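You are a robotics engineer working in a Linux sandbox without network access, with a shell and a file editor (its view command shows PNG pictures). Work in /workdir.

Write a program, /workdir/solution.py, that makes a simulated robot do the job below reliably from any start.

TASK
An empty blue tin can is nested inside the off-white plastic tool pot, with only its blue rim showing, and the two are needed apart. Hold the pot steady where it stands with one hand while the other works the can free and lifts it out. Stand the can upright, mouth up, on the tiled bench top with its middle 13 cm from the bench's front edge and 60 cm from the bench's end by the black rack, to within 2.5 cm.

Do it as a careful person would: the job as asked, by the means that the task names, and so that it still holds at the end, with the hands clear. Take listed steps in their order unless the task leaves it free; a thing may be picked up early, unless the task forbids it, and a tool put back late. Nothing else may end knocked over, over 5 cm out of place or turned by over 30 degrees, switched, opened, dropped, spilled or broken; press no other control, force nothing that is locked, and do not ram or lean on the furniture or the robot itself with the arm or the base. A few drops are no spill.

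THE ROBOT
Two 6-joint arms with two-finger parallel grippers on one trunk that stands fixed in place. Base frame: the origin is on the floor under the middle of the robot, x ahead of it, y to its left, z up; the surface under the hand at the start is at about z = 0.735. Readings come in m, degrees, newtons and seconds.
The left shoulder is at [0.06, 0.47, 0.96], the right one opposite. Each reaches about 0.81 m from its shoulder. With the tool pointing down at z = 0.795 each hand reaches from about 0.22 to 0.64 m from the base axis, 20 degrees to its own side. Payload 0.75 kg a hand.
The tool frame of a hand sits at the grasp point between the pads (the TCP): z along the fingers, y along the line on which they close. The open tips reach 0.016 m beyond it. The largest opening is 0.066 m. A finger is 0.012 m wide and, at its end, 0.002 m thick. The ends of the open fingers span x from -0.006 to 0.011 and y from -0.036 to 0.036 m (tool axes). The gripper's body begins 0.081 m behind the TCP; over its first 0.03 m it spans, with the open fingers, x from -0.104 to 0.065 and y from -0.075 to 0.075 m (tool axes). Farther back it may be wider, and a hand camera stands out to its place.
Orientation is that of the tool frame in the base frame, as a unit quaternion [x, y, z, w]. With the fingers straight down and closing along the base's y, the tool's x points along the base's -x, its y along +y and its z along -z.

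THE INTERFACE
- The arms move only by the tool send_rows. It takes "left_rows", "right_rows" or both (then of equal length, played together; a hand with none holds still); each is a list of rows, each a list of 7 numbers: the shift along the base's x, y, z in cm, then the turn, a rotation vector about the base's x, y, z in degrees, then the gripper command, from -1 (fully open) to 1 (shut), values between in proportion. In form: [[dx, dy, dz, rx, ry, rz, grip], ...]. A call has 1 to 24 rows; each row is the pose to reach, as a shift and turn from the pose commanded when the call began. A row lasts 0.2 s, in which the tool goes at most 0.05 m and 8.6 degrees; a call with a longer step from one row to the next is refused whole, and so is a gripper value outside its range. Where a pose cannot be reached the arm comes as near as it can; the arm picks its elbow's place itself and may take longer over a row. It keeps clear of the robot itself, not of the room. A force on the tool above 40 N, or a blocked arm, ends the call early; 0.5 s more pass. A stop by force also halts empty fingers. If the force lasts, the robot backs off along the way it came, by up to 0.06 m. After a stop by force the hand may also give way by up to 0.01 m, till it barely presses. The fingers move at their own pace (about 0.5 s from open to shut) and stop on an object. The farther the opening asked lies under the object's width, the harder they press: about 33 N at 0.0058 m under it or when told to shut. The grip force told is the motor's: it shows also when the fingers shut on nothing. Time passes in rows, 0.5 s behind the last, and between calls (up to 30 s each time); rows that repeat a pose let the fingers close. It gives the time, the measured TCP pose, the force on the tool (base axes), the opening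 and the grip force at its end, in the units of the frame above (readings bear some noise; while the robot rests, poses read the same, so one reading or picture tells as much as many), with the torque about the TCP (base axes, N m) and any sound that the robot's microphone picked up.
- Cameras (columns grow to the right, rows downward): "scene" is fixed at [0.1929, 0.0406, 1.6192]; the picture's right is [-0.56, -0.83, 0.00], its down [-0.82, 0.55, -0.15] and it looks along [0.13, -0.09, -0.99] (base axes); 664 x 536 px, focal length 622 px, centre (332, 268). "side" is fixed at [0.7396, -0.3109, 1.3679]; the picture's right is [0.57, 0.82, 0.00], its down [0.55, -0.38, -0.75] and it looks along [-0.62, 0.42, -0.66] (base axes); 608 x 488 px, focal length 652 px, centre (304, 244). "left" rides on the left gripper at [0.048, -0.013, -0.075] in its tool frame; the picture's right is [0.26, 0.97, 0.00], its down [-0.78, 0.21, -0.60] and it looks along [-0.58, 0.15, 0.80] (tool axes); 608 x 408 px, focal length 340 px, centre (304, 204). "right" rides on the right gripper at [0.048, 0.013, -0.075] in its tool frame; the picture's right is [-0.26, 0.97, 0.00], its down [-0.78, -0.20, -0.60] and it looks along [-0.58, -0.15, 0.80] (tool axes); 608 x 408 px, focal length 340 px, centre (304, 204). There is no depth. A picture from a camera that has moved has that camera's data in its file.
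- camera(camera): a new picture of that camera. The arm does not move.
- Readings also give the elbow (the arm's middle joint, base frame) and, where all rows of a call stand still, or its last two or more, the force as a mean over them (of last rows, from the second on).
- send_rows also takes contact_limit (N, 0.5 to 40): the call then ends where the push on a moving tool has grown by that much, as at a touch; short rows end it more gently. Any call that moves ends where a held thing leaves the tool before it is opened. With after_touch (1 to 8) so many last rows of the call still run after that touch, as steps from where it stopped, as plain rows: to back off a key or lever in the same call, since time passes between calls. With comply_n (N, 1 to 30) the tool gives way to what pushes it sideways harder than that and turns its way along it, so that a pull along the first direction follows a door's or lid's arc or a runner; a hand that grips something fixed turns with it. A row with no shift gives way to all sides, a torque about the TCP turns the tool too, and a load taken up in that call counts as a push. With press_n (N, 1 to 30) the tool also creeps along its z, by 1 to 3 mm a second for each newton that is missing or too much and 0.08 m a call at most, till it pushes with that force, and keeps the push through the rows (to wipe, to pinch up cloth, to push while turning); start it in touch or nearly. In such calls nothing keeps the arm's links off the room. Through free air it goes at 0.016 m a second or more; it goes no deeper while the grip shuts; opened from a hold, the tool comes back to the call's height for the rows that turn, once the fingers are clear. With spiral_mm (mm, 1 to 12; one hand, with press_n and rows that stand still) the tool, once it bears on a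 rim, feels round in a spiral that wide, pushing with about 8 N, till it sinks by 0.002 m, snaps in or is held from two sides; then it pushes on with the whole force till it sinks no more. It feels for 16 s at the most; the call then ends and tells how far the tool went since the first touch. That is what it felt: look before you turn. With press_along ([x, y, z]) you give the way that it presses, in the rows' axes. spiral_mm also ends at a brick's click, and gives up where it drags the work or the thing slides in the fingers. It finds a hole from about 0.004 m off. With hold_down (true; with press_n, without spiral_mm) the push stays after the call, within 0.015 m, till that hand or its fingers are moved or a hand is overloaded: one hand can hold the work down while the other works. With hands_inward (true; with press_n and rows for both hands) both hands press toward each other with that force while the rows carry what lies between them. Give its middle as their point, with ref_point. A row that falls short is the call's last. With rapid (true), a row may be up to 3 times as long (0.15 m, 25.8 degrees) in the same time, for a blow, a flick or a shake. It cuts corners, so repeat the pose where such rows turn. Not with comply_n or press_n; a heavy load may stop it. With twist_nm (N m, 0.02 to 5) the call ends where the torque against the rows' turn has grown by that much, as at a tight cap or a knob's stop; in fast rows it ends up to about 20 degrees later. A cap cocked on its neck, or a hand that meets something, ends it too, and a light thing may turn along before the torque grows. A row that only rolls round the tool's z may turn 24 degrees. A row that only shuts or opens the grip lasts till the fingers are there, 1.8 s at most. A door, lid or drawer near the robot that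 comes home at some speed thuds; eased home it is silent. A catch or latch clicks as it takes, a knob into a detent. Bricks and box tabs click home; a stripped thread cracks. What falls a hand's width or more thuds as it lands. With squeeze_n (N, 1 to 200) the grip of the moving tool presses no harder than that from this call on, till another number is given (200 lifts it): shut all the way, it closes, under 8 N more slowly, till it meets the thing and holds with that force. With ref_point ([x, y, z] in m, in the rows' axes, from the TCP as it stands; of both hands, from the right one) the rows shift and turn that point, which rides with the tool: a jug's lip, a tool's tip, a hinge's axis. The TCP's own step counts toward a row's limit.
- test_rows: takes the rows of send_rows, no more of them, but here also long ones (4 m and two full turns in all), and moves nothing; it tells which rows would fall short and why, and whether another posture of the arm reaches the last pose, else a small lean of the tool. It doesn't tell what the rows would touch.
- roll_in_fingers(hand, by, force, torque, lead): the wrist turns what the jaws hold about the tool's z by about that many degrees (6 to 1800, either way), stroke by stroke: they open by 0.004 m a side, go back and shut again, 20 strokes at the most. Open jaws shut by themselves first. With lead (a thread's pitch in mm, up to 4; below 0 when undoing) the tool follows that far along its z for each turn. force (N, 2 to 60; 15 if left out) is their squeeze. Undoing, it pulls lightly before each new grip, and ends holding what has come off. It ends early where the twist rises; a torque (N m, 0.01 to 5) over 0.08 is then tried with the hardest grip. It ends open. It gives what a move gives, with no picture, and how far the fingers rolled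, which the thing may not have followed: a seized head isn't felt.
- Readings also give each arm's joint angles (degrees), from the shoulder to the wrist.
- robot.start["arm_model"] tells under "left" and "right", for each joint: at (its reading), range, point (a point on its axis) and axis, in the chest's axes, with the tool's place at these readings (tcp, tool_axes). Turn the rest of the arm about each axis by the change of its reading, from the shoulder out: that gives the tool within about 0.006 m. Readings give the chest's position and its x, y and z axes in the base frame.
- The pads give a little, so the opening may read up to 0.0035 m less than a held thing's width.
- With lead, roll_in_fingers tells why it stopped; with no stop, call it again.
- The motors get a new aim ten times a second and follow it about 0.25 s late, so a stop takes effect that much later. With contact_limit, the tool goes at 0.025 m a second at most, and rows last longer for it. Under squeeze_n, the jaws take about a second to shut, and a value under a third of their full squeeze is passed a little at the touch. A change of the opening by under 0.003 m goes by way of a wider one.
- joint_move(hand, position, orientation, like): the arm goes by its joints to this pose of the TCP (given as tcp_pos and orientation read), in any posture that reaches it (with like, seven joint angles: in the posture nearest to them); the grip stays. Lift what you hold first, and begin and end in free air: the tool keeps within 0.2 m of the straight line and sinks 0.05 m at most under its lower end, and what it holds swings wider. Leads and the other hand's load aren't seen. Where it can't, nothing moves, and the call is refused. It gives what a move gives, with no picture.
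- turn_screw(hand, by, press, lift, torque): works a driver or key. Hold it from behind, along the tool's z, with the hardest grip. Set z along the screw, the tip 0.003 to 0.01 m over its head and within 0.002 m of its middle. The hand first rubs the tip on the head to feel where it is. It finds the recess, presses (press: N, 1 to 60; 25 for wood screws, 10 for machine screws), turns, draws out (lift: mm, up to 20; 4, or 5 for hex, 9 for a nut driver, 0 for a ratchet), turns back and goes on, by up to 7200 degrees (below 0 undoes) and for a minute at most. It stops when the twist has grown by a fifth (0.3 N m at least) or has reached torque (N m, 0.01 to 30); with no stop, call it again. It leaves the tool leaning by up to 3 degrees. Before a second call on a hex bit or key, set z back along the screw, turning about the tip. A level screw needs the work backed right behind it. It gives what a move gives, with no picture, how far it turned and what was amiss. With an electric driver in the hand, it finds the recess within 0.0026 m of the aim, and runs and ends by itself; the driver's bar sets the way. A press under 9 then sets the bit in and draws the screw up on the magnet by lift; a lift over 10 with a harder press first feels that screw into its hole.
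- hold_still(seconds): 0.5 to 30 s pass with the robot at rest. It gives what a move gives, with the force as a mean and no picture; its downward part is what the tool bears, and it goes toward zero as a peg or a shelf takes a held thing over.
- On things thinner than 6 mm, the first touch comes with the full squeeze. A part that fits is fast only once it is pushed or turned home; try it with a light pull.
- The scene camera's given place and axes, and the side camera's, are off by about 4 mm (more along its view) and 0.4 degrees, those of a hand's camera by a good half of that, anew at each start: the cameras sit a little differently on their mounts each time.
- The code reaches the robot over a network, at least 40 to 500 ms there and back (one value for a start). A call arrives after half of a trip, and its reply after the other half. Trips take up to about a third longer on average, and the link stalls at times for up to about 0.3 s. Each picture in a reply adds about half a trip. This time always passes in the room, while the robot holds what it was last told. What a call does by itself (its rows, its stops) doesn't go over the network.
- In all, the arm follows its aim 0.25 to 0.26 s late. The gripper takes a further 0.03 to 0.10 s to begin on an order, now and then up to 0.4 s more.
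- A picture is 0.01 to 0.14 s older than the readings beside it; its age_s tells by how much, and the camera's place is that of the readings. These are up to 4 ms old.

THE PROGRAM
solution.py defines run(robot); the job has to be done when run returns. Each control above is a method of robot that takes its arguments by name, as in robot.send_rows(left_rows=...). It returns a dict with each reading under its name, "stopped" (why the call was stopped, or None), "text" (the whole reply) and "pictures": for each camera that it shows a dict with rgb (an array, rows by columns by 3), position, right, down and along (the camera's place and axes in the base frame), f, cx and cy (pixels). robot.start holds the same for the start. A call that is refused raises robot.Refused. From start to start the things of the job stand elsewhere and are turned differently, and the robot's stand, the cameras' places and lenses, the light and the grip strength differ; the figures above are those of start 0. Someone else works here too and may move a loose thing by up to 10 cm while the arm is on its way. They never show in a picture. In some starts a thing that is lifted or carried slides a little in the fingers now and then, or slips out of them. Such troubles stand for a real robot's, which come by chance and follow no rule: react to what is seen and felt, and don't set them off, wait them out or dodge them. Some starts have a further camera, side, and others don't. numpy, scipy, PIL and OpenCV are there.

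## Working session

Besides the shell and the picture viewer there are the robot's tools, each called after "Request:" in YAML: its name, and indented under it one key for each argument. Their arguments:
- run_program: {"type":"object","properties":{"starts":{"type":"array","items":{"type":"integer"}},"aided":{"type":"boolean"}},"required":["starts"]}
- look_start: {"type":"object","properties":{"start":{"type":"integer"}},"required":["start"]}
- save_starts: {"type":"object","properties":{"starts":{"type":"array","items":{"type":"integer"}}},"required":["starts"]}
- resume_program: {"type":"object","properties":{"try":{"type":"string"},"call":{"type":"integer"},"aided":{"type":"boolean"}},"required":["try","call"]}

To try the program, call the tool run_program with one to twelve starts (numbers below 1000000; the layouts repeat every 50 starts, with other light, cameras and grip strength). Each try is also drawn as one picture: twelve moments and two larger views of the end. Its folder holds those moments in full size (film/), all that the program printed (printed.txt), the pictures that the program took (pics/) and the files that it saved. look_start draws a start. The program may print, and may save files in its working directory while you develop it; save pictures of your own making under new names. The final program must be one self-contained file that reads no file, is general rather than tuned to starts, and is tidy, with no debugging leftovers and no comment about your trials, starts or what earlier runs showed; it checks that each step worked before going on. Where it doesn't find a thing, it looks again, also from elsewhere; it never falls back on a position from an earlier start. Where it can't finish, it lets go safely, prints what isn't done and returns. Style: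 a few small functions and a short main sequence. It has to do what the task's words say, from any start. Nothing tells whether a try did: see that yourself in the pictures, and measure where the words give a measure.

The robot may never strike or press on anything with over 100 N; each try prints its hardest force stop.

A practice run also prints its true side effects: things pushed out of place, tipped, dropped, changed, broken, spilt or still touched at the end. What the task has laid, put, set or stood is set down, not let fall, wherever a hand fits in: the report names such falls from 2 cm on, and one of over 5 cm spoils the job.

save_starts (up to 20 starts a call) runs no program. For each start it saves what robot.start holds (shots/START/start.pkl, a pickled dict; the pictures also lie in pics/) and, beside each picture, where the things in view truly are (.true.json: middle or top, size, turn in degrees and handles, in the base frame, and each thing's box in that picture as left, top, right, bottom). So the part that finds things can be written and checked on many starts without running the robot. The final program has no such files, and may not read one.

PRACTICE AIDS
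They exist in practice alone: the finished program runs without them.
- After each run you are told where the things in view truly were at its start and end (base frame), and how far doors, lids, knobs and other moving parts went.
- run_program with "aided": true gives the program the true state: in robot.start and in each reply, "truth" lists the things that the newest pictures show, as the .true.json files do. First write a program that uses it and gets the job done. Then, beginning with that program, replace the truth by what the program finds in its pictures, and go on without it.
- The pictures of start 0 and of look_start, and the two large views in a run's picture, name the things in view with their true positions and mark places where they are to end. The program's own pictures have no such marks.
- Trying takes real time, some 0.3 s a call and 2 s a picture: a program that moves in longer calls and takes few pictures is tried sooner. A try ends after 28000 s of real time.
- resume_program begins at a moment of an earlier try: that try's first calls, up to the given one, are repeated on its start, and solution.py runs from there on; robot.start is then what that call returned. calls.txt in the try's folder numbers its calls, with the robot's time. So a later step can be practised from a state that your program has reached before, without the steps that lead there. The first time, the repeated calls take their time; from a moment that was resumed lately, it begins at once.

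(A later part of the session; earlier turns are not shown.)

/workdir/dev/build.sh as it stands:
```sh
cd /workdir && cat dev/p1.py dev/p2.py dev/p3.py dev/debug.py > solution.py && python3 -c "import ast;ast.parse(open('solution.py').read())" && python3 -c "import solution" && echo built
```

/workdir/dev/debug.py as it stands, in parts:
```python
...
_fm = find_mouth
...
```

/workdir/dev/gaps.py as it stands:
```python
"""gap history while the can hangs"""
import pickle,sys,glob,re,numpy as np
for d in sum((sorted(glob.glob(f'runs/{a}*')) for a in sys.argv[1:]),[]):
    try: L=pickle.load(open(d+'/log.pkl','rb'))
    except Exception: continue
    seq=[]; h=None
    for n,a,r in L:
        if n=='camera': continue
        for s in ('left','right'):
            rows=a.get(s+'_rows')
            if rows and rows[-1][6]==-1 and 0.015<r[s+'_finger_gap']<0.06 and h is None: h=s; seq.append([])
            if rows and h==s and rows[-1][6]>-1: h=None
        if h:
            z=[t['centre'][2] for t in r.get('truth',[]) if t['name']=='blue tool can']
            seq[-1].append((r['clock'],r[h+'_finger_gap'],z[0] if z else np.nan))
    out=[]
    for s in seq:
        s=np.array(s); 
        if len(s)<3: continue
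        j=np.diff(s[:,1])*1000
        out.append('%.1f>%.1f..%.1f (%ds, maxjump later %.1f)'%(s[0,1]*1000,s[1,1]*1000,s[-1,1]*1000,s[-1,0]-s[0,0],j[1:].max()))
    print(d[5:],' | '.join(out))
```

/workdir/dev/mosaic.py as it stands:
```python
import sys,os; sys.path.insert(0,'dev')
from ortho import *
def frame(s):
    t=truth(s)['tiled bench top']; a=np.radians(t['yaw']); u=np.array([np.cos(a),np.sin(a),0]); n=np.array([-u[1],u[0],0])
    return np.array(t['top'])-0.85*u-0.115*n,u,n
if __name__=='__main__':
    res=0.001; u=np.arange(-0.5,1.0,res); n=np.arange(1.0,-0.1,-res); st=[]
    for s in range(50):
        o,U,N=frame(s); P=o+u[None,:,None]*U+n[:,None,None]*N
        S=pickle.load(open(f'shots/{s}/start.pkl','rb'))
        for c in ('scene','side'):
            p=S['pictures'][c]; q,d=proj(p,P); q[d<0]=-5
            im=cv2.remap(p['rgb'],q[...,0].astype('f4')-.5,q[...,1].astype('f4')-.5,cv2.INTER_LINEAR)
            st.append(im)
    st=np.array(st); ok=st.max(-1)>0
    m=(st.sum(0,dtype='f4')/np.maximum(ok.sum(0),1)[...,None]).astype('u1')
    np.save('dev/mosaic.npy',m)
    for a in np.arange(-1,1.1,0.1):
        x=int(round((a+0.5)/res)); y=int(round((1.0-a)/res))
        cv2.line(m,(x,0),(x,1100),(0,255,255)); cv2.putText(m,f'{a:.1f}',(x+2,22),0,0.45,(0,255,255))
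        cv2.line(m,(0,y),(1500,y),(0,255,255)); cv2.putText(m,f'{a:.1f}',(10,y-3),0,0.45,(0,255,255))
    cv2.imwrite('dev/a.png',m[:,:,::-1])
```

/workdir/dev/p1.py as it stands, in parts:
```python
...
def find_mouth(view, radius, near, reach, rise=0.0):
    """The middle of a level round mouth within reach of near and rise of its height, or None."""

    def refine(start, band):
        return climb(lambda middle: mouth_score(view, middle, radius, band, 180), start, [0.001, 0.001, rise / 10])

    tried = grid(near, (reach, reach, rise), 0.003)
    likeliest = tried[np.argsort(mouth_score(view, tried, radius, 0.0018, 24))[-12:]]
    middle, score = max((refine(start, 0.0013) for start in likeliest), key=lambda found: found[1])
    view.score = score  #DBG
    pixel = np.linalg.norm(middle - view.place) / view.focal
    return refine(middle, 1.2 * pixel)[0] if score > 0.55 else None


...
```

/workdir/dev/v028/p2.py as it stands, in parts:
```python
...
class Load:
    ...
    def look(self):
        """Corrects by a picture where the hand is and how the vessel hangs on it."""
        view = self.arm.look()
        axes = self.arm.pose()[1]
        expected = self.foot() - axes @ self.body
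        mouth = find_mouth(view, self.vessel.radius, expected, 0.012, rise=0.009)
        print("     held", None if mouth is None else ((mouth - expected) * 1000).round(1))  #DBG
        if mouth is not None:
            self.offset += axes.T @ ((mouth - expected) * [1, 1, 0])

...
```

```bash
cd /workdir; cat dev/p3.py; cat dev/debug.py
```

```text
# The steps of the job


def fixed_views(robot):
    for name in ("scene", "side"):
        if name in robot.start["pictures"]:
            yield View(robot.camera(camera=name)["pictures"][name])


def find_bench(robot):
    for view in itertools.chain(fixed_views(robot), fixed_views(robot)):
        bench = fit_bench(view)
        if bench:
            return bench
    raise Setback("the bench was not found")


def find_goal(left):
    """Pans along the bench toward the rack, so that its end shows in several pictures, and measures off the goal."""
    bench, ends = left.bench, []
    for along, into, swing, lean in LOOKOUTS:
        go = left.move if left.shift.any() else left.jump
        go(left.shoulder + np.array([along, into]) @ bench.axes + 0.2 * UP, hand_axes(bench.yaw + swing, lean))
        view = left.look()
        end = fit_end(view, bench) if view.registered else None
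        if end is not None:
            ends.append(end)
    left.park()
    print("     ENDS", (np.array(ends) * 1000).round(0))  #DBG
    agreed = [end for end in ends if sum(abs(end - other) < 0.012 for other in ends) > 1]
    require(agreed, "the bench's end was not found")
    end = np.median([end for end in agreed if end < min(agreed) + 0.02])
    return bench.point(end + FROM_END, bench.front + FROM_FRONT, CAN.top)


def locate(right, goal, vessel):
    """The middle of a standing vessel's mouth, from the fixed cameras or else from the right hand."""
    along, into = right.bench.axes

    def hand_views():
        for distance in (0.1, 0.3, 0.0):
            lookout = goal + distance * along - 0.08 * into + 0.22 * UP
            right.jump(lookout, hand_axes(bearing(lookout - right.shoulder) + 0.35, 0.6))
            view = right.look()
            right.park()
            yield view

    near = np.r_[(goal + 0.18 * along)[:2], vessel.top]
    for view in itertools.chain(fixed_views(right.robot), hand_views()):
        middle = find_mouth(view, vessel.radius, near, 0.33)
        if middle is not None:
            return middle
    raise Setback(f"the {vessel.name} is not to be seen standing")


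def on_bench(place):
    return np.r_[place[:2], BENCH_Z]


def press_rim(arm, pot, place, axes):
    """Presses on the rim, anew until the fingers are seen to lie safely on it yet clear of the can's way."""
    azimuth = bearing(axes[:, 2])
    for allowed in (0.002, 0.002, 0.003, 0.005):
        arm.settle(place + 0.008 * UP, axes, within=0.002)
        arm.bear_down(place, axes, above=0.0)
        pot = arm.find(POT, pot, 0.015)
        short = fingers_from_middle(arm.view, pot, azimuth) - 0.022
        print("PRESS", round(short * 1000, 1))  #DBG
        if abs(short) <= allowed:
            return pot
        place = arm.pose()[0] + short * heading(azimuth)
        arm.move(arm.pose()[0] + 0.012 * UP, axes, step=0.006)
    raise Setback("the fingers do not come to lie well on the pot's rim")


def hold_pot(arm, pot):
    """Presses the pot down with the shut fingers on the near side of its rim; returns where it stands."""
    straight = bearing(pot - arm.shoulder)
    azimuth = straight + np.copysign(np.radians(15), arm.bench.yaw - straight)
    axes = hand_axes(azimuth, np.radians(65))
    offset = -0.039 * heading(azimuth) - axes @ [-0.004, 0.0, 0.016]
    arm.jump(pot + offset - 0.03 * heading(azimuth) + 0.11 * UP, axes)
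    pot = arm.find(POT, pot, 0.1)
    for height in (0.045, 0.022):
        arm.settle(pot + offset + height * UP, axes)
        pot = arm.find(POT, pot, 0.02)
    arm.set_gap(0.0)
    return press_rim(arm, pot, pot + offset, axes)


def grip_pose(vessel, mouth, azimuth, lean, above=0.0):
    """The pose in which the leaning, tapered fingers bear evenly on the rim, or one above it on the way in."""
    axes = hand_axes(azimuth, lean)
    forward = 0.4 * vessel.radius * np.tan(lean) - 0.25 * above
    return mouth + forward * heading(azimuth) + vessel.grip_depth * axes[:, 2] + above * UP, axes


def reach_over(arm, vessel, mouth):
    """Brings the hand over a vessel, as steeply as it reaches, for so it holds best; returns mouth, azimuth, lean."""
    azimuth = bearing(mouth - arm.shoulder) - arm.side * np.radians(20)
    for lean in np.radians(np.arange(23, 33)):
        if arm.stretch(*grip_pose(vessel, mouth, azimuth, lean)) < EASY_STRETCH + 0.013:
            break
    arm.jump(*grip_pose(vessel, mouth, azimuth, lean, above=0.13))
    mouth = arm.find(vessel, mouth, 0.1)
    arm.settle(*grip_pose(vessel, mouth, azimuth, lean, above=0.06 + vessel.grip_depth), within=0.008)
    return arm.find(vessel, mouth, 0.02), azimuth, lean


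def spread_inside(arm, vessel, mouth, azimuth, lean):
    """Puts the shut fingers into a vessel's mouth and spreads them."""
    place, axes = grip_pose(vessel, mouth, azimuth, lean)
    arm.set_gap(0.005)
    arm.settle(*grip_pose(vessel, mouth, azimuth, lean, above=0.024 + vessel.grip_depth), step=0.008, within=0.003)
    arm.move(place, axes, step=0.006, free=False)
    require(arm.pose()[0][2] < place[2] + 0.007, f"the fingers do not get into the {vessel.name}")
    arm.set_gap(OPEN)
    arm.load = Load(arm, vessel, mouth + (arm.pose()[0] - place) * [1, 1, 0], azimuth, lean)
    require(0.012 < arm.load.gap < 0.056, f"the fingers have no good hold of the {vessel.name}")
    arm.load.look()
    return arm.load


def take_nested(arm, can):
    """Grips the can a little toward the pot's middle, to spare the pot's rim; returns the load and the pot."""
    can, azimuth, lean = reach_over(arm, CAN, can)
    pot = arm.find(POT, np.r_[can[:2], POT.top], 0.015)
    across = heading(azimuth + np.pi / 2)
    return spread_inside(arm, CAN, can + 0.6 * ((pot - can) @ across) * across, azimuth, lean), pot


def stand(load, spot):
    """Brings the load low over the spot, looks how it hangs there and sets it down."""
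    load.carry(on_bench(spot) + 0.022 * UP)
    load.look()
    load.carry(on_bench(spot) + 0.016 * UP, within=0.004)
    load.set_down(on_bench(spot))


def slide_pot(load, pot, slide):
    """Slides the pot over the bench by the can inside it."""
    for place in (pot, pot + slide + 0.009 * heading(bearing(slide)), pot + slide):
        load.carry(load.centred(on_bench(place) + 0.014 * UP, 1.0), step=0.006, within=0.004)
    load.set_down(load.foot() - 0.01 * UP, above=0.006)


def work_free(load, pot, holder):
    """Lifts the can out of the pot, keeping it away from the holding fingers, and more so where it rubs on them."""
    away = heading(bearing(holder.pose()[1][:, 2]))
    foot = on_bench(pot) + 0.005 * away + 0.003 * heading(load.azimuth)
    for height, share_inside in ((0.018, 1.0), (0.045, 0.75), (0.075, 0.5), (0.15, 0.0)):
        drift = np.linalg.norm(load.arm.reply[f"{holder.name}_tcp_pos"] - holder.reading("tcp_pos"))
        print("     drift", round(drift * 1000, 1))  #DBG
        require(drift < 0.006, "the holding fingers slid off the pot")
        for _ in range(4):
            load.arm.move(*load.hand_pose(load.centred(foot + height * UP, share_inside)), step=0.008)
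            lag = BENCH_Z + height - load.foot()[2]
            if lag < 0.015:
                break
            print("RUBS", lag)  #DBG
            foot += 0.003 * away
        require(load.held(), "the can slipped off the fingers")
        require(lag < 0.015, "the can does not come free")


def move_can_out(taker, holder, pot, can, spot):
    """Holds the pot, lifts the can out of it and stands it on the spot."""
    held = hold_pot(holder, pot)
    load, pot = take_nested(taker, can + held - pot)
    work_free(load, pot, holder)
    holder.park()
    clear = on_bench(pot + (spot - pot) * min(1, 0.115 / apart(spot, pot)))
    load.azimuth = bearing(spot - taker.shoulder)
    load.carry(clear + 0.15 * UP)
    load.carry(clear + 0.03 * UP)
    stand(load, spot)


def shift(arm, vessel, mouth, spot):
    """Lifts a standing vessel just clear of the bench and stands it on the spot."""
    load = spread_inside(arm, vessel, *reach_over(arm, vessel, mouth))
    load.carry(load.foot() + 0.022 * UP, step=0.006)
    stand(load, spot)


def clear_away(arms):
    """Sets down whatever is held, where it is, and parks both hands."""
    for arm in arms:
        if arm.load and arm.load.held():
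            foot = arm.load.foot()
            arm.load.set_down(on_bench(foot), above=foot[2] - BENCH_Z)
        elif arm.load:
            arm.load.let_go()
    for arm in arms:
        arm.park()


def nearest_first(arms, place):
    return sorted(arms, key=lambda arm: apart(place, arm.shoulder))


def separate(taker, holder, pot, can, spot, job):
    """Takes the can out; a pot that is beyond the holding hand's reach, or on the can's place, is slid first."""
    too_far, room = apart(pot, holder.shoulder) - job.reach, apart(pot, job.goal)
    if too_far > 0.01:
        slide = (too_far + 0.005) * heading(bearing(holder.shoulder - pot))
        load, pot = take_nested(taker, can)
        job.home = pot if job.home is None else job.home
        slide_pot(load, pot, slide)
    elif room < 0.087:
        slide = (0.1 - room) * heading(bearing(pot - job.goal))
        slide_pot(*take_nested(taker, can), slide)
    else:
        job.reach -= 0.02  # should this go wrong at long reach, the pot is brought nearer
        move_can_out(taker, holder, pot, can, spot)


def advance(left, right, job):
    """Looks at how things stand and does the next step; job.undone names it, or is None when none is left."""
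    if job.goal is None:
        left.bench = right.bench = find_bench(left.robot)
        job.goal = find_goal(left)
    pot, can = locate(right, job.goal, POT), locate(right, job.goal, CAN)
    taker, holder = nearest_first((left, right), can)
    spot = job.goal + np.clip(0.105 - apart(pot, job.goal), 0, 0.008) * heading(bearing(job.goal - pot))
    if apart(pot, can) < 0.04:
        job.undone = "the can has not been stood at its place outside the pot"
        separate(taker, holder, pot, can, spot, job)
    elif apart(can, job.goal) > 0.015:
        job.undone = "the can is out of the pot, but not at its place"
        shift(taker, CAN, can, spot)
    elif job.home is not None and apart(pot, job.home) > 0.015:
        job.undone = "the pot is not back where it stood"
        shift(nearest_first((left, right), pot)[0], POT, pot, job.home)
    else:
        job.undone = None


def attempt(robot, step, *arguments):
    try:
        step(*arguments)
    except (Setback, robot.Refused) as trouble:
        print(f"Setback: {trouble}")
        return False
    return True


def run(robot):
    arms = Arm(robot, "left"), Arm(robot, "right")
    job = SimpleNamespace(goal=None, home=None, reach=HOLDING_REACH, undone="the can is still in the pot")
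    for _ in range(8):
        if job.undone and attempt(robot, clear_away, arms):
            attempt(robot, advance, *arms, job)
    attempt(robot, clear_away, arms)
    print(f"Not done: {job.undone}." if job.undone else "Done: the can stands at its place, apart from the pot.")


# ---- development hooks
import pickle, time
np.set_printoptions(precision=4, suppress=True, linewidth=220)
LOG = []
class Spy:
    def __init__(s, robot): s._r = robot; s.start = robot.start; s.Refused = robot.Refused; s.truth = robot.start.get('truth'); s.clock = 0; s.n = 0
    def __getattr__(s, name):
        def call(**k):
            r = getattr(s._r, name)(**k); LOG.append((name, k, r)); s.n += 1
            s.truth = r.get('truth', s.truth); s.clock = r.get('clock', s.clock); return r
        return call
    def things(s):
        return ' '.join('%s %s y%s t%s;' % (t['name'][-3:], t['centre'], t.get('yaw'), t.get('tilt')) for t in s.truth or [] if t['name'] in ('white tool pot', 'blue tool can'))
def _wrap(name, text):
    f = getattr(Arm, name)
    def g(self, *a, **k):
        r = None
        try:
            r = f(self, *a, **k); return r
        finally: print(f'{self.robot.n:3d} t{self.robot.clock:.0f} {self.name[0].upper()} {name}', text(self, r, *a, **k))
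    setattr(Arm, name, g)
_mm = lambda v: (np.array(v) * 1000).round(1)
_st = lambda s: f"F {s.reading('wrist_force')} gap {s.reading('finger_gap')} | {s.robot.things()}"
_wrap('move', lambda s, r, p, A, *a, **k: f"{p} err {_mm(s.pose()[0]-p)} {np.degrees(rotvec(s.pose()[1]@A.T)).round(1)} " + _st(s))
_wrap('jump', lambda s, r, p, A: f"{p} err {_mm(s.pose()[0]-p)} q {s.reading('joint angles')} lean {np.degrees(np.arccos(-A[2,2])):.0f}")
_wrap('set_gap', lambda s, r, g: f"{g} at {s.pose()[0]} " + _st(s))
def _lk(s, v):
    s.view = v; q = getattr(v, 'quality', (0, 0))
    return f"{v.registered} q {q[0]:.2f} {q[1]} twist {np.degrees(rotvec(s.twist)).round(1)} shift {_mm(s.shift)}"
_wrap('look', _lk)
_wrap('find', lambda s, r, v, near, reach: f"{v.name} {r} score {s.view.score:.2f} moved {_mm(r-near) if r is not None else None}")
_run = run
def run(robot):
    try: _run(Spy(robot))
    finally: pickle.dump(LOG, open('log.pkl', 'wb'))

_fm = find_mouth
def find_mouth(view, radius, near, reach, rise=0.0):
    r = _fm(view, radius, near, reach, rise); print('     mouth', radius, r, 'score %.2f' % view.score); return r
_fg = find_goal
def find_goal(*a):
    r = _fg(*a); print('     GOAL', r); return r

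_print = print
def print(*a):
    with open('trace.txt', 'a') as f: _print(*a, file=f)
    if str(a[0]).startswith(('Setback', 'Done', 'Not', 'REFUSED', 'RUBS')): _print(*[str(x)[:110] if not str(x).startswith('Done') else 'Done' for x in a])
```

```bash
cd /workdir; ls runs | tail -15; for d in runs/036_*; do echo $d; grep -B1 "held" $d/trace.txt | cut -c1-120 | grep -v '^--'; done; cat dev/res.py
```

```text
035_start341
035_start369
035_start379
036_start213
036_start301
036_start303
036_start318
036_start328
036_start331
036_start335
036_start338
036_start341
036_start355
036_start369
036_start379
runs/036_start213
     mouth 0.031 None score 0.53
     held None
     mouth 0.031 [0.3858 0.1072 0.8654] score 0.58
     held [1.2 2.8 1.6]
runs/036_start301
     mouth 0.031 None score 0.54
     held None
     mouth 0.031 [0.3478 0.1209 0.8621] score 0.56
     held [-0.1  0.5  0.2]
runs/036_start303
     mouth 0.031 [ 0.624  -0.1368  0.8491] score 0.55
     held [3.2 2.6 0.8]
     mouth 0.031 [ 0.6195 -0.1172  0.8491] score 0.56
     held [3.3 4.2 1. ]
     mouth 0.031 [0.3958 0.0954 0.8696] score 0.63
     held [ 0.3 -0.1  3.1]
     mouth 0.0435 None score 0.44
     held None
     mouth 0.0435 None score 0.44
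     held None
runs/036_start318
     mouth 0.031 None score 0.50
     held None
     mouth 0.031 None score 0.54
     held None
runs/036_start328
     mouth 0.031 None score 0.54
     held None
     mouth 0.031 None score 0.54
     held None
runs/036_start331
     mouth 0.031 None score 0.51
     held None
     mouth 0.031 None score 0.54
     held None
runs/036_start335
     mouth 0.031 None score 0.55
     held None
     mouth 0.031 [0.3876 0.1004 0.8745] score 0.64
     held [ 0.2 -4.2  2.8]
runs/036_start338
     mouth 0.031 None score 0.50
     held None
     mouth 0.031 None score 0.54
     held None
runs/036_start341
     mouth 0.031 None score 0.52
     held None
     mouth 0.031 None score 0.53
     held None
runs/036_start355
     mouth 0.031 None score 0.53
     held None
     mouth 0.031 None score 0.54
     held None
runs/036_start369
     mouth 0.031 None score 0.49
     held None
     mouth 0.031 None score 0.54
     held None
runs/036_start379
     mouth 0.031 [ 0.574  -0.033   0.8476] score 0.58
     held [0.7 3.  0.2]
     mouth 0.031 [0.4216 0.0662 0.868 ] score 0.63
     held [-0.4  0.1  1.6]
"""Summary of runs: python3 dev/res.py NNN"""
import sys,glob,pickle,re; sys.path.insert(0,'dev')
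import numpy as np
from mosaic import frame
for d in sorted(sum((glob.glob(f'runs/{a}_*') for a in sys.argv[1:]),[]),key=lambda d:(d[5:8],int(d.split('start')[1]))):
    s=int(d.split('start')[1]); o,U,N=frame(s%50); g=o+0.2*U+0.115*N
    T=open(d+'/trace.txt').read(); L=pickle.load(open(d+'/log.pkl','rb'))
    ends=re.search(r'ENDS (\[.*\])',T); G=re.search(r'GOAL \[(.*)\]',T)
    ge=(np.array(G.group(1).split(),float)-g)@np.array([U,N]).T*1000 if G else None
    tr={}; tilt=0
    for n,a,r in L:
        for t in r.get('truth',[]): tr[t['name']]=t
        tilt=max(tilt,tr.get('blue tool can',{}).get('tilt',0) or 0)
    c=tr.get('blue tool can'); ce=((np.array(c['centre'])-g)@np.array([U,N]).T*1000).round(0) if c else None
    print(d[5:],'L%d'%(s%50),'ends',re.sub(r'[\s.]+',' ',ends.group(1)) if ends else None,'goal err',None if ge is None else ge.round(0),'can err',ce,'maxtilt',tilt,'stops',T.count('STOP'),'leans',re.findall(r'lean (2[1-9]|3\d)\b',T)[1:],'held',re.sub(r'\s+',' ',' '.join(re.findall(r'held (.*)',T))))
```

```bash
cd /workdir; mkdir -p dev/v036; cp dev/p1.py dev/p2.py dev/p3.py dev/v036/
python3 - <<'E'
import re
p='dev/p1.py'; s=open(p).read()
s=s.replace('def find_mouth(view, radius, near, reach, rise=0.0):','def find_mouth(view, radius, near, reach, rise=0.0, least_score=0.55):')
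s=s.replace('if score > 0.55 else None','if score > least_score else None')
open(p,'w').write(s)
p='dev/p2.py'; s=open(p).read()
s=s.replace('''"""Corrects by a picture where the hand is and how the vessel hangs on it."""''','''"""Corrects by a picture where the hand is and how the vessel hangs; the fingers hide part of its rim."""''')
s=s.replace('expected, 0.012, rise=0.009)','expected, 0.012, rise=0.009, least_score=0.42)')
open(p,'w').write(s)
p='dev/debug.py'; s=open(p).read()
s=s.replace('def find_mouth(view, radius, near, reach, rise=0.0):\n    r = _fm(view, radius, near, reach, rise)','def find_mouth(view, radius, near, reach, rise=0.0, least_score=0.55):\n    r = _fm(view, radius, near, reach, rise, least_score)')
open(p,'w').write(s)
E
sh dev/build.sh; grep -n least_score solution.py; python3 dev/res.py 036
```

```text
built
244:def find_mouth(view, radius, near, reach, rise=0.0, least_score=0.55):
255:    return refine(middle, 1.2 * pixel)[0] if score > least_score else None
508:        mouth = find_mouth(view, self.vessel.radius, expected, 0.012, rise=0.009, least_score=0.42)
833:def find_mouth(view, radius, near, reach, rise=0.0, least_score=0.55):
834:    r = _fm(view, radius, near, reach, rise, least_score); print('     mouth', radius, r, 'score %.2f' % view.score); return r
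036_start213 L13 ends [-541 -728 -728 -729 -731 -731 ] goal err [-11.  12.] can err [-1.  4.] maxtilt 10 stops 0 leans ['23'] held None [1.2 2.8 1.6]
036_start301 L1 ends [-501 -762 -761 -765 -766 -765 ] goal err [3. 1.] can err [-2.  4.] maxtilt 14 stops 0 leans ['23'] held None [-0.1 0.5 0.2]
036_start303 L3 ends [-515 -704 -704 -706 -707 -706 ] goal err [12.  2.] can err [-1.  0.] maxtilt 8 stops 0 leans ['29', '31', '32'] held [3.2 2.6 0.8] [3.3 4.2 1. ] [ 0.3 -0.1 3.1] None None
036_start318 L18 ends [-448 -709 -709 -713 -712 ] goal err [8. 6.] can err [2. 6.] maxtilt 13 stops 0 leans ['29'] held None None
036_start328 L28 ends [-506 -763 -764 -767 -765 -764 ] goal err [ 4. -1.] can err [1. 3.] maxtilt 13 stops 0 leans ['26'] held None None
036_start331 L31 ends [-530 -717 -718 -720 -720 -720 ] goal err [-2.  1.] can err [-5.  4.] maxtilt 10 stops 0 leans ['23'] held None None
036_start335 L35 ends [-520 -707 -706 -712 -710 -711 ] goal err [7. 3.] can err [2. 1.] maxtilt 12 stops 0 leans ['32'] held None [ 0.2 -4.2 2.8]
036_start338 L38 ends [-610 -671 -673 -674 -673 -672 ] goal err [-4. -0.] can err [-10.  13.] maxtilt 16 stops 0 leans ['23'] held None None
036_start341 L41 ends [-524 -714 -715 -716 -717 -716 ] goal err [1. 7.] can err [2. 2.] maxtilt 11 stops 0 leans ['23'] held None None
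036_start355 L5 ends [-363 -704 -704 -703 -705 ] goal err [14. -0.] can err [-2.  3.] maxtilt 7 stops 0 leans ['23'] held None None
036_start369 L19 ends [-513 -771 -771 -772 -774 -774 ] goal err [-4.  5.] can err [-5. 11.] maxtilt 19 stops 0 leans ['23'] held None None
036_start379 L29 ends [-617 -668 -668 -669 -669 -669 ] goal err [-1.  2.] can err [1. 0.] maxtilt 10 stops 0 leans ['32'] held [0.7 3. 0.2] [-0.4 0.1 1.6]
```

Request:
run_program:
  starts: [338,369,318,303,456,459,460,477,482,494,495,496]
  aided: true

```text
start 338: the program ran to its end; ended at 155 s after 80 calls; force stops 0; side effects: none; picture: runs/037_start338/film.png
truly, at the start (base frame, m): white tool pot middle [0.483, -0.002, 0.798], turned -45.0 degrees; blue tool can middle [0.486, -0.006, 0.794], turned -45.0 degrees; tiled bench top top [0.884, -0.389, 0.735], turned -45.0 degrees
truly, at the end (base frame, m): white tool pot middle [0.488, -0.006, 0.798], turned -42.0 degrees; blue tool can middle [0.428, 0.09, 0.79], turned -51.0 degrees
Done

start 369: the program ran to its end; ended at 151 s after 79 calls; force stops 0; side effects: none; picture: runs/037_start369/film.png
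truly, at the start (base frame, m): white tool pot middle [0.414, -0.052, 0.798], turned -45.0 degrees; blue tool can middle [0.418, -0.056, 0.794], turned -45.0 degrees; tiled bench top top [0.813, -0.318, 0.735], turned -45.0 degrees; green carrier bag middle [0.581, 0.279, 0.762]; brown scrap board middle [0.58, 0.311, 0.746], turned -70.0 degrees; key scrap board middle [0.651, 0.233, 0.746], turned -35.0 degrees; yellow scrap board middle [0.651, 0.266, 0.758], turned -13.0 degrees
truly, at the end (base frame, m): white tool pot middle [0.416, -0.055, 0.798], turned -43.0 degrees; blue tool can middle [0.355, 0.148, 0.79], turned -43.0 degrees; white woven sack middle [0.621, 0.67, 0.846], turned -45.0 degrees
Done

start 318: the program ran to its end; ended at 160 s after 69 calls; force stops 0; side effects: none; picture: runs/037_start318/film.png
truly, at the start (base frame, m): white tool pot middle [0.522, -0.015, 0.798], turned -45.0 degrees; blue tool can middle [0.525, -0.019, 0.794], turned -45.0 degrees; tiled bench top top [0.813, -0.389, 0.735], turned -45.0 degrees; green carrier bag middle [0.58, 0.209, 0.762]; brown scrap board middle [0.58, 0.241, 0.746], turned -70.0 degrees; yellow scrap board middle [0.651, 0.195, 0.758], turned -13.0 degrees; key scrap board middle [0.65, 0.163, 0.746], turned -35.0 degrees
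truly, at the end (base frame, m): white tool pot middle [0.522, -0.015, 0.798], turned -45.0 degrees; blue tool can middle [0.357, 0.078, 0.79], turned -45.0 degrees
truly, parts that move: long nose pliers handle turns from 0 (shut) to 32 (open) degrees: 0 at the start, 0 to 0 on the way, 0 at the end
Done

start 303: the program ran to its end; ended at 194 s after 104 calls; force stops 0; side effects: none; picture: runs/037_start303/film.png
truly, at the start (base frame, m): white tool pot middle [0.613, -0.132, 0.798], turned -45.0 degrees; blue tool can middle [0.617, -0.136, 0.794], turned -45.0 degrees; tiled bench top top [0.849, -0.353, 0.735], turned -45.0 degrees; green carrier bag middle [0.616, 0.244, 0.762]; brown scrap board middle [0.615, 0.276, 0.746], turned -70.0 degrees; key scrap board middle [0.686, 0.198, 0.746], turned -35.0 degrees; yellow scrap board middle [0.686, 0.231, 0.758], turned -13.0 degrees
truly, at the end (base frame, m): white tool pot middle [0.613, -0.119, 0.798], turned -44.0 degrees; blue tool can middle [0.388, 0.104, 0.79], turned -40.0 degrees; white woven sack middle [0.656, 0.635, 0.846], turned -45.0 degrees
Done

start 456: the program ran to its end; ended at 266 s after 125 calls; force stops 0; side effects: none; picture: runs/037_start456/film.png
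truly, at the start (base frame, m): white tool pot middle [0.602, -0.192, 0.798], turned -45.0 degrees; blue tool can middle [0.606, -0.196, 0.794], turned -45.0 degrees; tiled bench top top [0.813, -0.389, 0.735], turned -45.0 degrees; green carrier bag middle [0.581, 0.209, 0.762]; brown scrap board middle [0.58, 0.24, 0.746], turned -70.0 degrees; yellow scrap board middle [0.651, 0.195, 0.758], turned -13.0 degrees; key scrap board middle [0.651, 0.163, 0.746], turned -35.0 degrees
truly, at the end (base frame, m): white tool pot middle [0.606, -0.196, 0.798], turned -48.0 degrees; blue tool can middle [0.349, 0.071, 0.79], turned -36.0 degrees; tiled bench top top [0.813, -0.389, 0.735], turned -45.0 degrees; white woven sack middle [0.621, 0.6, 0.846], turned -45.0 degrees
truly, parts that move: black clip jaw turns from 0 (shut) to 28 (open) degrees: -0 at the start, -0 to -0 on the way, -0 at the end; power strip switch turns from -12 (shut) to 12 (open) degrees: 12 at the start, 12 to 12 on the way, 12 at the end; long nose pliers handle turns from 0 (shut) to 32 (open) degrees: 0 at the start, 0 to 0 on the way, 0 at the end; cooker power key slides from 0 (shut) to 2 (open) mm: -0 at the start, -0 to -0 on the way, -0 at the end
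REFUSED jump
Done

start 459: the program ran to its end; ended at 302 s after 143 calls; force stops 0; side effects: none; picture: runs/037_start459/film.png
truly, at the start (base frame, m): white tool pot middle [0.634, -0.224, 0.798], turned -45.0 degrees; blue tool can middle [0.638, -0.228, 0.794], turned -45.0 degrees; tiled bench top top [0.849, -0.424, 0.735], turned -45.0 degrees; green carrier bag middle [0.616, 0.173, 0.762]; brown scrap board middle [0.615, 0.205, 0.746], turned -70.0 degrees; key scrap board middle [0.686, 0.127, 0.746], turned -35.0 degrees; yellow scrap board middle [0.686, 0.16, 0.758], turned -13.0 degrees
truly, at the end (base frame, m): white tool pot middle [0.636, -0.237, 0.798], turned -42.0 degrees; blue tool can middle [0.394, 0.037, 0.79], turned -39.0 degrees; white woven sack middle [0.656, 0.564, 0.846], turned -45.0 degrees
truly, parts that move: black clip jaw turns from 0 (shut) to 28 (open) degrees: -0 at the start, -0 to -0 on the way, -0 at the end; long nose pliers handle turns from 0 (shut) to 32 (open) degrees: 0 at the start, 0 to 0 on the way, 0 at the end
Done

start 460: the program ran to its end; ended at 236 s after 123 calls; force stops 0; side effects: none; picture: runs/037_start460/film.png
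truly, at the start (base frame, m): white tool pot middle [0.621, -0.211, 0.798], turned -45.0 degrees; blue tool can middle [0.624, -0.214, 0.794], turned -45.0 degrees; tiled bench top top [0.849, -0.424, 0.735], turned -45.0 degrees; green carrier bag middle [0.616, 0.173, 0.762]; brown scrap board middle [0.615, 0.205, 0.746], turned -70.0 degrees; yellow scrap board middle [0.686, 0.16, 0.758], turned -13.0 degrees; key scrap board middle [0.686, 0.127, 0.746], turned -35.0 degrees
truly, at the end (base frame, m): white tool pot middle [0.622, -0.212, 0.798], turned -45.0 degrees; blue tool can middle [0.392, 0.037, 0.79], turned -38.0 degrees; white woven sack middle [0.656, 0.564, 0.846], turned -45.0 degrees
Done

start 477: the program ran to its end; ended at 240 s after 125 calls; force stops 0; side effects: none; picture: runs/037_start477/film.png
truly, at the start (base frame, m): white tool pot middle [0.604, -0.194, 0.798], turned -45.0 degrees; blue tool can middle [0.607, -0.197, 0.794], turned -45.0 degrees; tiled bench top top [0.849, -0.424, 0.735], turned -45.0 degrees; green carrier bag middle [0.616, 0.173, 0.762]; brown scrap board middle [0.615, 0.205, 0.746], turned -70.0 degrees; key scrap board middle [0.686, 0.127, 0.746], turned -35.0 degrees; yellow scrap board middle [0.686, 0.16, 0.758], turned -13.0 degrees
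truly, at the end (base frame, m): white tool pot middle [0.604, -0.196, 0.798], turned -49.0 degrees; blue tool can middle [0.392, 0.034, 0.79], turned -41.0 degrees; white woven sack middle [0.656, 0.564, 0.846], turned -45.0 degrees
Done

start 482: the program ran to its end; ended at 253 s after 129 calls; force stops 0; side effects: none; picture: runs/037_start482/film.png
truly, at the start (base frame, m): white tool pot middle [0.646, -0.235, 0.798], turned -45.0 degrees; blue tool can middle [0.649, -0.239, 0.794], turned -45.0 degrees; tiled bench top top [0.849, -0.424, 0.735], turned -45.0 degrees; green carrier bag middle [0.616, 0.173, 0.762]; brown scrap board middle [0.615, 0.205, 0.746], turned -70.0 degrees; yellow scrap board middle [0.686, 0.16, 0.758], turned -13.0 degrees; key scrap board middle [0.686, 0.127, 0.746], turned -35.0 degrees
truly, at the end (base frame, m): white tool pot middle [0.651, -0.236, 0.798], turned -46.0 degrees; blue tool can middle [0.393, 0.036, 0.79], turned -42.0 degrees; white woven sack middle [0.656, 0.564, 0.846], turned -45.0 degrees
truly, parts that move: long nose pliers handle turns from 0 (shut) to 32 (open) degrees: 0 at the start, 0 to 0 on the way, 0 at the end
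Done

start 494: the program ran to its end; ended at 228 s after 124 calls; force stops 0; side effects: none; picture: runs/037_start494/film.png
truly, at the start (base frame, m): white tool pot middle [0.649, -0.168, 0.798], turned -45.0 degrees; blue tool can middle [0.653, -0.172, 0.794], turned -45.0 degrees; tiled bench top top [0.849, -0.354, 0.735], turned -45.0 degrees; green carrier bag middle [0.616, 0.244, 0.762]; brown scrap board middle [0.615, 0.276, 0.746], turned -70.0 degrees; key scrap board middle [0.686, 0.198, 0.746], turned -35.0 degrees; yellow scrap board middle [0.686, 0.231, 0.758], turned -13.0 degrees
truly, at the end (base frame, m): white tool pot middle [0.647, -0.171, 0.798], turned -41.0 degrees; blue tool can middle [0.39, 0.1, 0.79], turned -36.0 degrees; tiled bench top top [0.849, -0.354, 0.735], turned -45.0 degrees
truly, parts that move: power strip switch turns from -12 (shut) to 12 (open) degrees: 12 at the start, 12 to 12 on the way, 12 at the end
Done

start 495: the program ran to its end; ended at 232 s after 119 calls; force stops 0; side effects: none; picture: runs/037_start495/film.png
truly, at the start (base frame, m): white tool pot middle [0.643, -0.233, 0.798], turned -45.0 degrees; blue tool can middle [0.647, -0.237, 0.794], turned -45.0 degrees; tiled bench top top [0.849, -0.424, 0.735], turned -45.0 degrees
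truly, at the end (base frame, m): white tool pot middle [0.651, -0.23, 0.798], turned -44.0 degrees; blue tool can middle [0.395, 0.04, 0.79], turned -38.0 degrees; white woven sack middle [0.656, 0.564, 0.846], turned -45.0 degrees
truly, parts that move: red clip jaw turns from 0 (shut) to 28 (open) degrees: -0 at the start, -0 to -0 on the way, -0 at the end; black clip jaw turns from 0 (shut) to 28 (open) degrees: -0 at the start, -0 to -0 on the way, -0 at the end; long nose pliers handle turns from 0 (shut) to 32 (open) degrees: 0 at the start, 0 to 0 on the way, 0 at the end
Done

start 496: the program ran to its end; ended at 134 s after 72 calls; force stops 0; side effects: none; picture: runs/037_start496/film.png
truly, at the start (base frame, m): white tool pot middle [0.312, -0.08, 0.798], turned -90.0 degrees; blue tool can middle [0.312, -0.085, 0.794], turned -90.0 degrees; tiled bench top top [0.4, -0.55, 0.735], turned -90.0 degrees; green carrier bag middle [0.658, 0.037, 0.762]; brown scrap board middle [0.68, 0.06, 0.746], turned -115.0 degrees; yellow scrap board middle [0.698, -0.022, 0.758], turned -58.0 degrees; key scrap board middle [0.675, -0.045, 0.746], turned -80.0 degrees
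truly, at the end (base frame, m): white tool pot middle [0.314, -0.084, 0.798], turned -91.0 degrees; blue tool can middle [0.4, 0.092, 0.79], turned -106.0 degrees; tiled bench top top [0.4, -0.55, 0.735], turned -90.0 degrees
truly, parts that move: power strip switch turns from -12 (shut) to 12 (open) degrees: 12 at the start, 12 to 12 on the way, 12 at the end
Done
```

```bash
cd /workdir; python3 dev/res.py 037; python3 dev/gaps.py 037; cat dev/faults.py; grep -h PRESS runs/037_*/trace.txt | tr '\n' ' '
```

```text
037_start303 L3 ends [-514 -704 -706 -708 -708 -706 ] goal err [12.  2.] can err [ 0. -2.] maxtilt 8 stops 0 leans ['29', '31'] held [3. 2.9 1.2] [3.4 4. 1.5] [ 0.7 -0.6 3.3]
037_start318 L18 ends [-449 -709 -711 -713 -711 ] goal err [7. 6.] can err [-3.  8.] maxtilt 14 stops 0 leans ['29'] held [-0.8 0.2 1.3] [1.6 0.7 3.8]
037_start338 L38 ends [-605 -670 -672 -672 -673 -672 ] goal err [-4. -1.] can err [-11.  16.] maxtilt 19 stops 0 leans ['23'] held [-0.1 -0.9 1.1] [-0.7 3.3 -0.5]
037_start369 L19 ends [-514 -771 -772 -774 -775 -774 ] goal err [-5.  5.] can err [-3.  6.] maxtilt 19 stops 0 leans ['23'] held [-2.2 -1.7 -0.1] [ 1.1 2.9 -0.3]
037_start456 L6 ends [-433 -696 -698 -702 -698 ] goal err [20.  6.] can err [-3. -3.] maxtilt 8 stops 0 leans ['23', '23', '23'] held [-0.7 -1.6 1.4] [0.9 0.8 2.8] [0.4 2.2 3. ] [ 3.3 -0.2 0.8] [0.2 2.8 1.7]
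037_start459 L9 ends [-485 -673 -675 -674 -673 ] goal err [-5.  9.] can err [2. 4.] maxtilt 8 stops 0 leans ['23', '23', '23'] held [-3.6 -0.1 1. ] [-3.4 -0.2 1.1] [2. 1.1 2. ] None [-0.3 -3. 0.3]
037_start460 L10 ends [-649 -657 -660 -660 -688 ] goal err [9. 7.] can err [1. 3.] maxtilt 9 stops 0 leans ['23', '23', '23'] held [-0.1 -0.2 0.7] [1.5 1.8 1.3] [-0.1 1.2 0.5] [1.2 0.7 1.7] [ 2.5 3.8 -0.5]
037_start477 L27 ends [-644 -662 -666 -665 -674 ] goal err [3. 2.] can err [3. 1.] maxtilt 6 stops 0 leans ['23', '23', '23'] held [-2.6 0. 0.3] [-1.4 1.4 0.8] [0.2 0.1 0. ] None [0.3 1.2 2.1]
037_start482 L32 ends [-474 -662 -664 -663 -686 ] goal err [ 5. 11.] can err [2. 3.] maxtilt 8 stops 0 leans ['26', '23', '23'] held [1.5 2.5 1.1] [-0.6 1.2 2.2] [0.4 0.3 1.8] [ 0.8 1.4 -0.4] [ 2.5 3.5 -0.3]
037_start494 L44 ends [-530 -719 -718 -720 -722 -721 ] goal err [-2.  5.] can err [ 4. -4.] maxtilt 6 stops 0 leans ['32', '30', '32'] held [3.3 2.2 0.8] [3.6 3.7 1.2] [0.6 0.1 2.1] [ 1.2 -0.6 2.8] [ 0.7 -0.1 3.4]
037_start495 L45 ends [-471 -661 -661 -663 -694 ] goal err [7. 7.] can err [1. 7.] maxtilt 7 stops 0 leans ['24', '23', '23'] held [-2. 1.8 1.9] [-2. 2. 1.1] [2.4 1. 3. ] [-1.9 1.7 0. ] [2.1 3.6 1. ]
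037_start496 L46 ends [-421 -678 -697 -698 -699 -698 ] goal err [ 2. -2.] can err [8. 0.] maxtilt 9 stops 0 leans ['23'] held [3. 3.1 1.1] [-0.2 1.6 1.1]
037_start303 32.3>36.2..36.7 (12s, maxjump later 0.3) | 32.5>39.8..40.0 (45s, maxjump later 0.2)
037_start318 24.9>27.7..31.0 (50s, maxjump later 0.6)
037_start338 24.8>29.7..31.9 (42s, maxjump later 0.8)
037_start369 24.7>30.5..34.8 (40s, maxjump later 2.8)
037_start456 31.1>31.1..31.8 (16s, maxjump later 0.4) | 35.0>35.3..36.4 (48s, maxjump later 0.4) | 46.2>56.0..56.7 (21s, maxjump later 0.4)
037_start459 24.4>29.2..29.9 (21s, maxjump later 0.2) | 26.5>28.7..29.6 (48s, maxjump later 0.2) | 33.6>37.7..37.8 (20s, maxjump later 0.1)
037_start460 29.1>29.3..30.1 (17s, maxjump later 0.3) | 30.4>32.4..33.7 (46s, maxjump later 0.2) | 43.6>57.3..58.0 (18s, maxjump later 0.3)
037_start477 30.3>31.3..32.0 (15s, maxjump later 0.3) | 34.7>36.2..37.4 (45s, maxjump later 0.2) | 42.2>56.1..57.0 (20s, maxjump later 0.2)
037_start482 33.1>33.5..34.2 (20s, maxjump later 0.4) | 28.4>31.3..32.8 (44s, maxjump later 0.4) | 46.1>55.8..56.2 (20s, maxjump later 0.4)
037_start494 33.8>34.0..34.7 (17s, maxjump later 0.2) | 37.2>39.8..40.0 (44s, maxjump later 0.1) | 34.7>36.0..36.2 (16s, maxjump later 0.2)
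037_start495 23.8>29.5..30.5 (17s, maxjump later 0.5) | 27.0>28.3..32.5 (44s, maxjump later 2.5) | 37.7>49.3..58.0 (22s, maxjump later 8.5)
037_start496 32.9>32.9..36.0 (40s, maxjump later 1.8)


# ---- self-made faults, to exercise the program's other branches
FAULTS = {(0.547, -0.137): ('off', 0.07, 0.05), (0.477, -0.138): ('off', -0.07, 0.05), (0.533, -0.123): ('off', 0.03, -0.09),
          (0.643, -0.233): ('off', 0.0, -0.06),
          (0.433, -0.023): ('near', 0.06), (0.45, -0.04): ('near', 0.075),
          (0.438, -0.099): ('blind',), (0.602, -0.192): ('blind',),
          (0.526, 0.059): ('refuse',), (0.312, -0.08): ('refuse',),
          (0.484, -0.073): ('misplace', 0.03, -0.02), (0.566, -0.156): ('drop',)}
_run2 = run
def run(robot):
    global locate, find_goal, fixed_views, move_can_out, stand
    pot = [t for t in robot.start['truth'] if t['name'] == 'white tool pot'][0]['centre'][:2]
    key = min(FAULTS, key=lambda k: np.hypot(*(np.array(k) - pot)))
    kind, *v = FAULTS[key] if np.hypot(*(np.array(key) - pot)) < 0.004 else ('none',)
    _print('FAULT', kind, v)
    loc, fg, fv, mv, count = locate, find_goal, fixed_views, move_can_out, [0]
    if kind == 'off':
        def locate(*a):
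            count[0] += 1
            return loc(*a) + (np.r_[v, 0] if count[0] <= 2 else 0)
    if kind == 'near':
        def find_goal(left):
            g = fg(left); p = np.r_[pot, g[2]]
            g = p + v[0] * heading(bearing(g - p)); _print('fake goal', g); return g
    if kind == 'blind':
        def find_goal(left):
            global fixed_views
            fixed_views = lambda robot: iter(())
            return fg(left)
    if kind == 'refuse':
        def no(self, **k): raise robot.Refused('fake')
        Spy.joint_move = no
    if kind == 'misplace':
        def move_can_out(t, h, p, c, spot): return mv(t, h, p, c, spot + np.r_[v, 0])
    if kind == 'drop':
        carry = Load.carry
        def bad(self, foot, *a, **k):
            carry(self, foot, *a, **k); count[0] += 1
            if count[0] in (2, 6): raise Setback('fake')
        Load.carry = bad
    _run2(robot)
PRESS -3.0 PRESS 2.5 PRESS -2.0 PRESS 1.5 PRESS 3.5 PRESS -3.0 PRESS 0.0 PRESS 3.0 PRESS -2.0 PRESS -1.0 PRESS 4.0 PRESS -2.0 PRESS 3.0 PRESS 2.5 PRESS 2.5 PRESS -0.0 PRESS -1.0 PRESS 3.0 PRESS -1.0 PRESS -1.0 PRESS 2.0 PRESS 2.0 PRESS 0.5 
```

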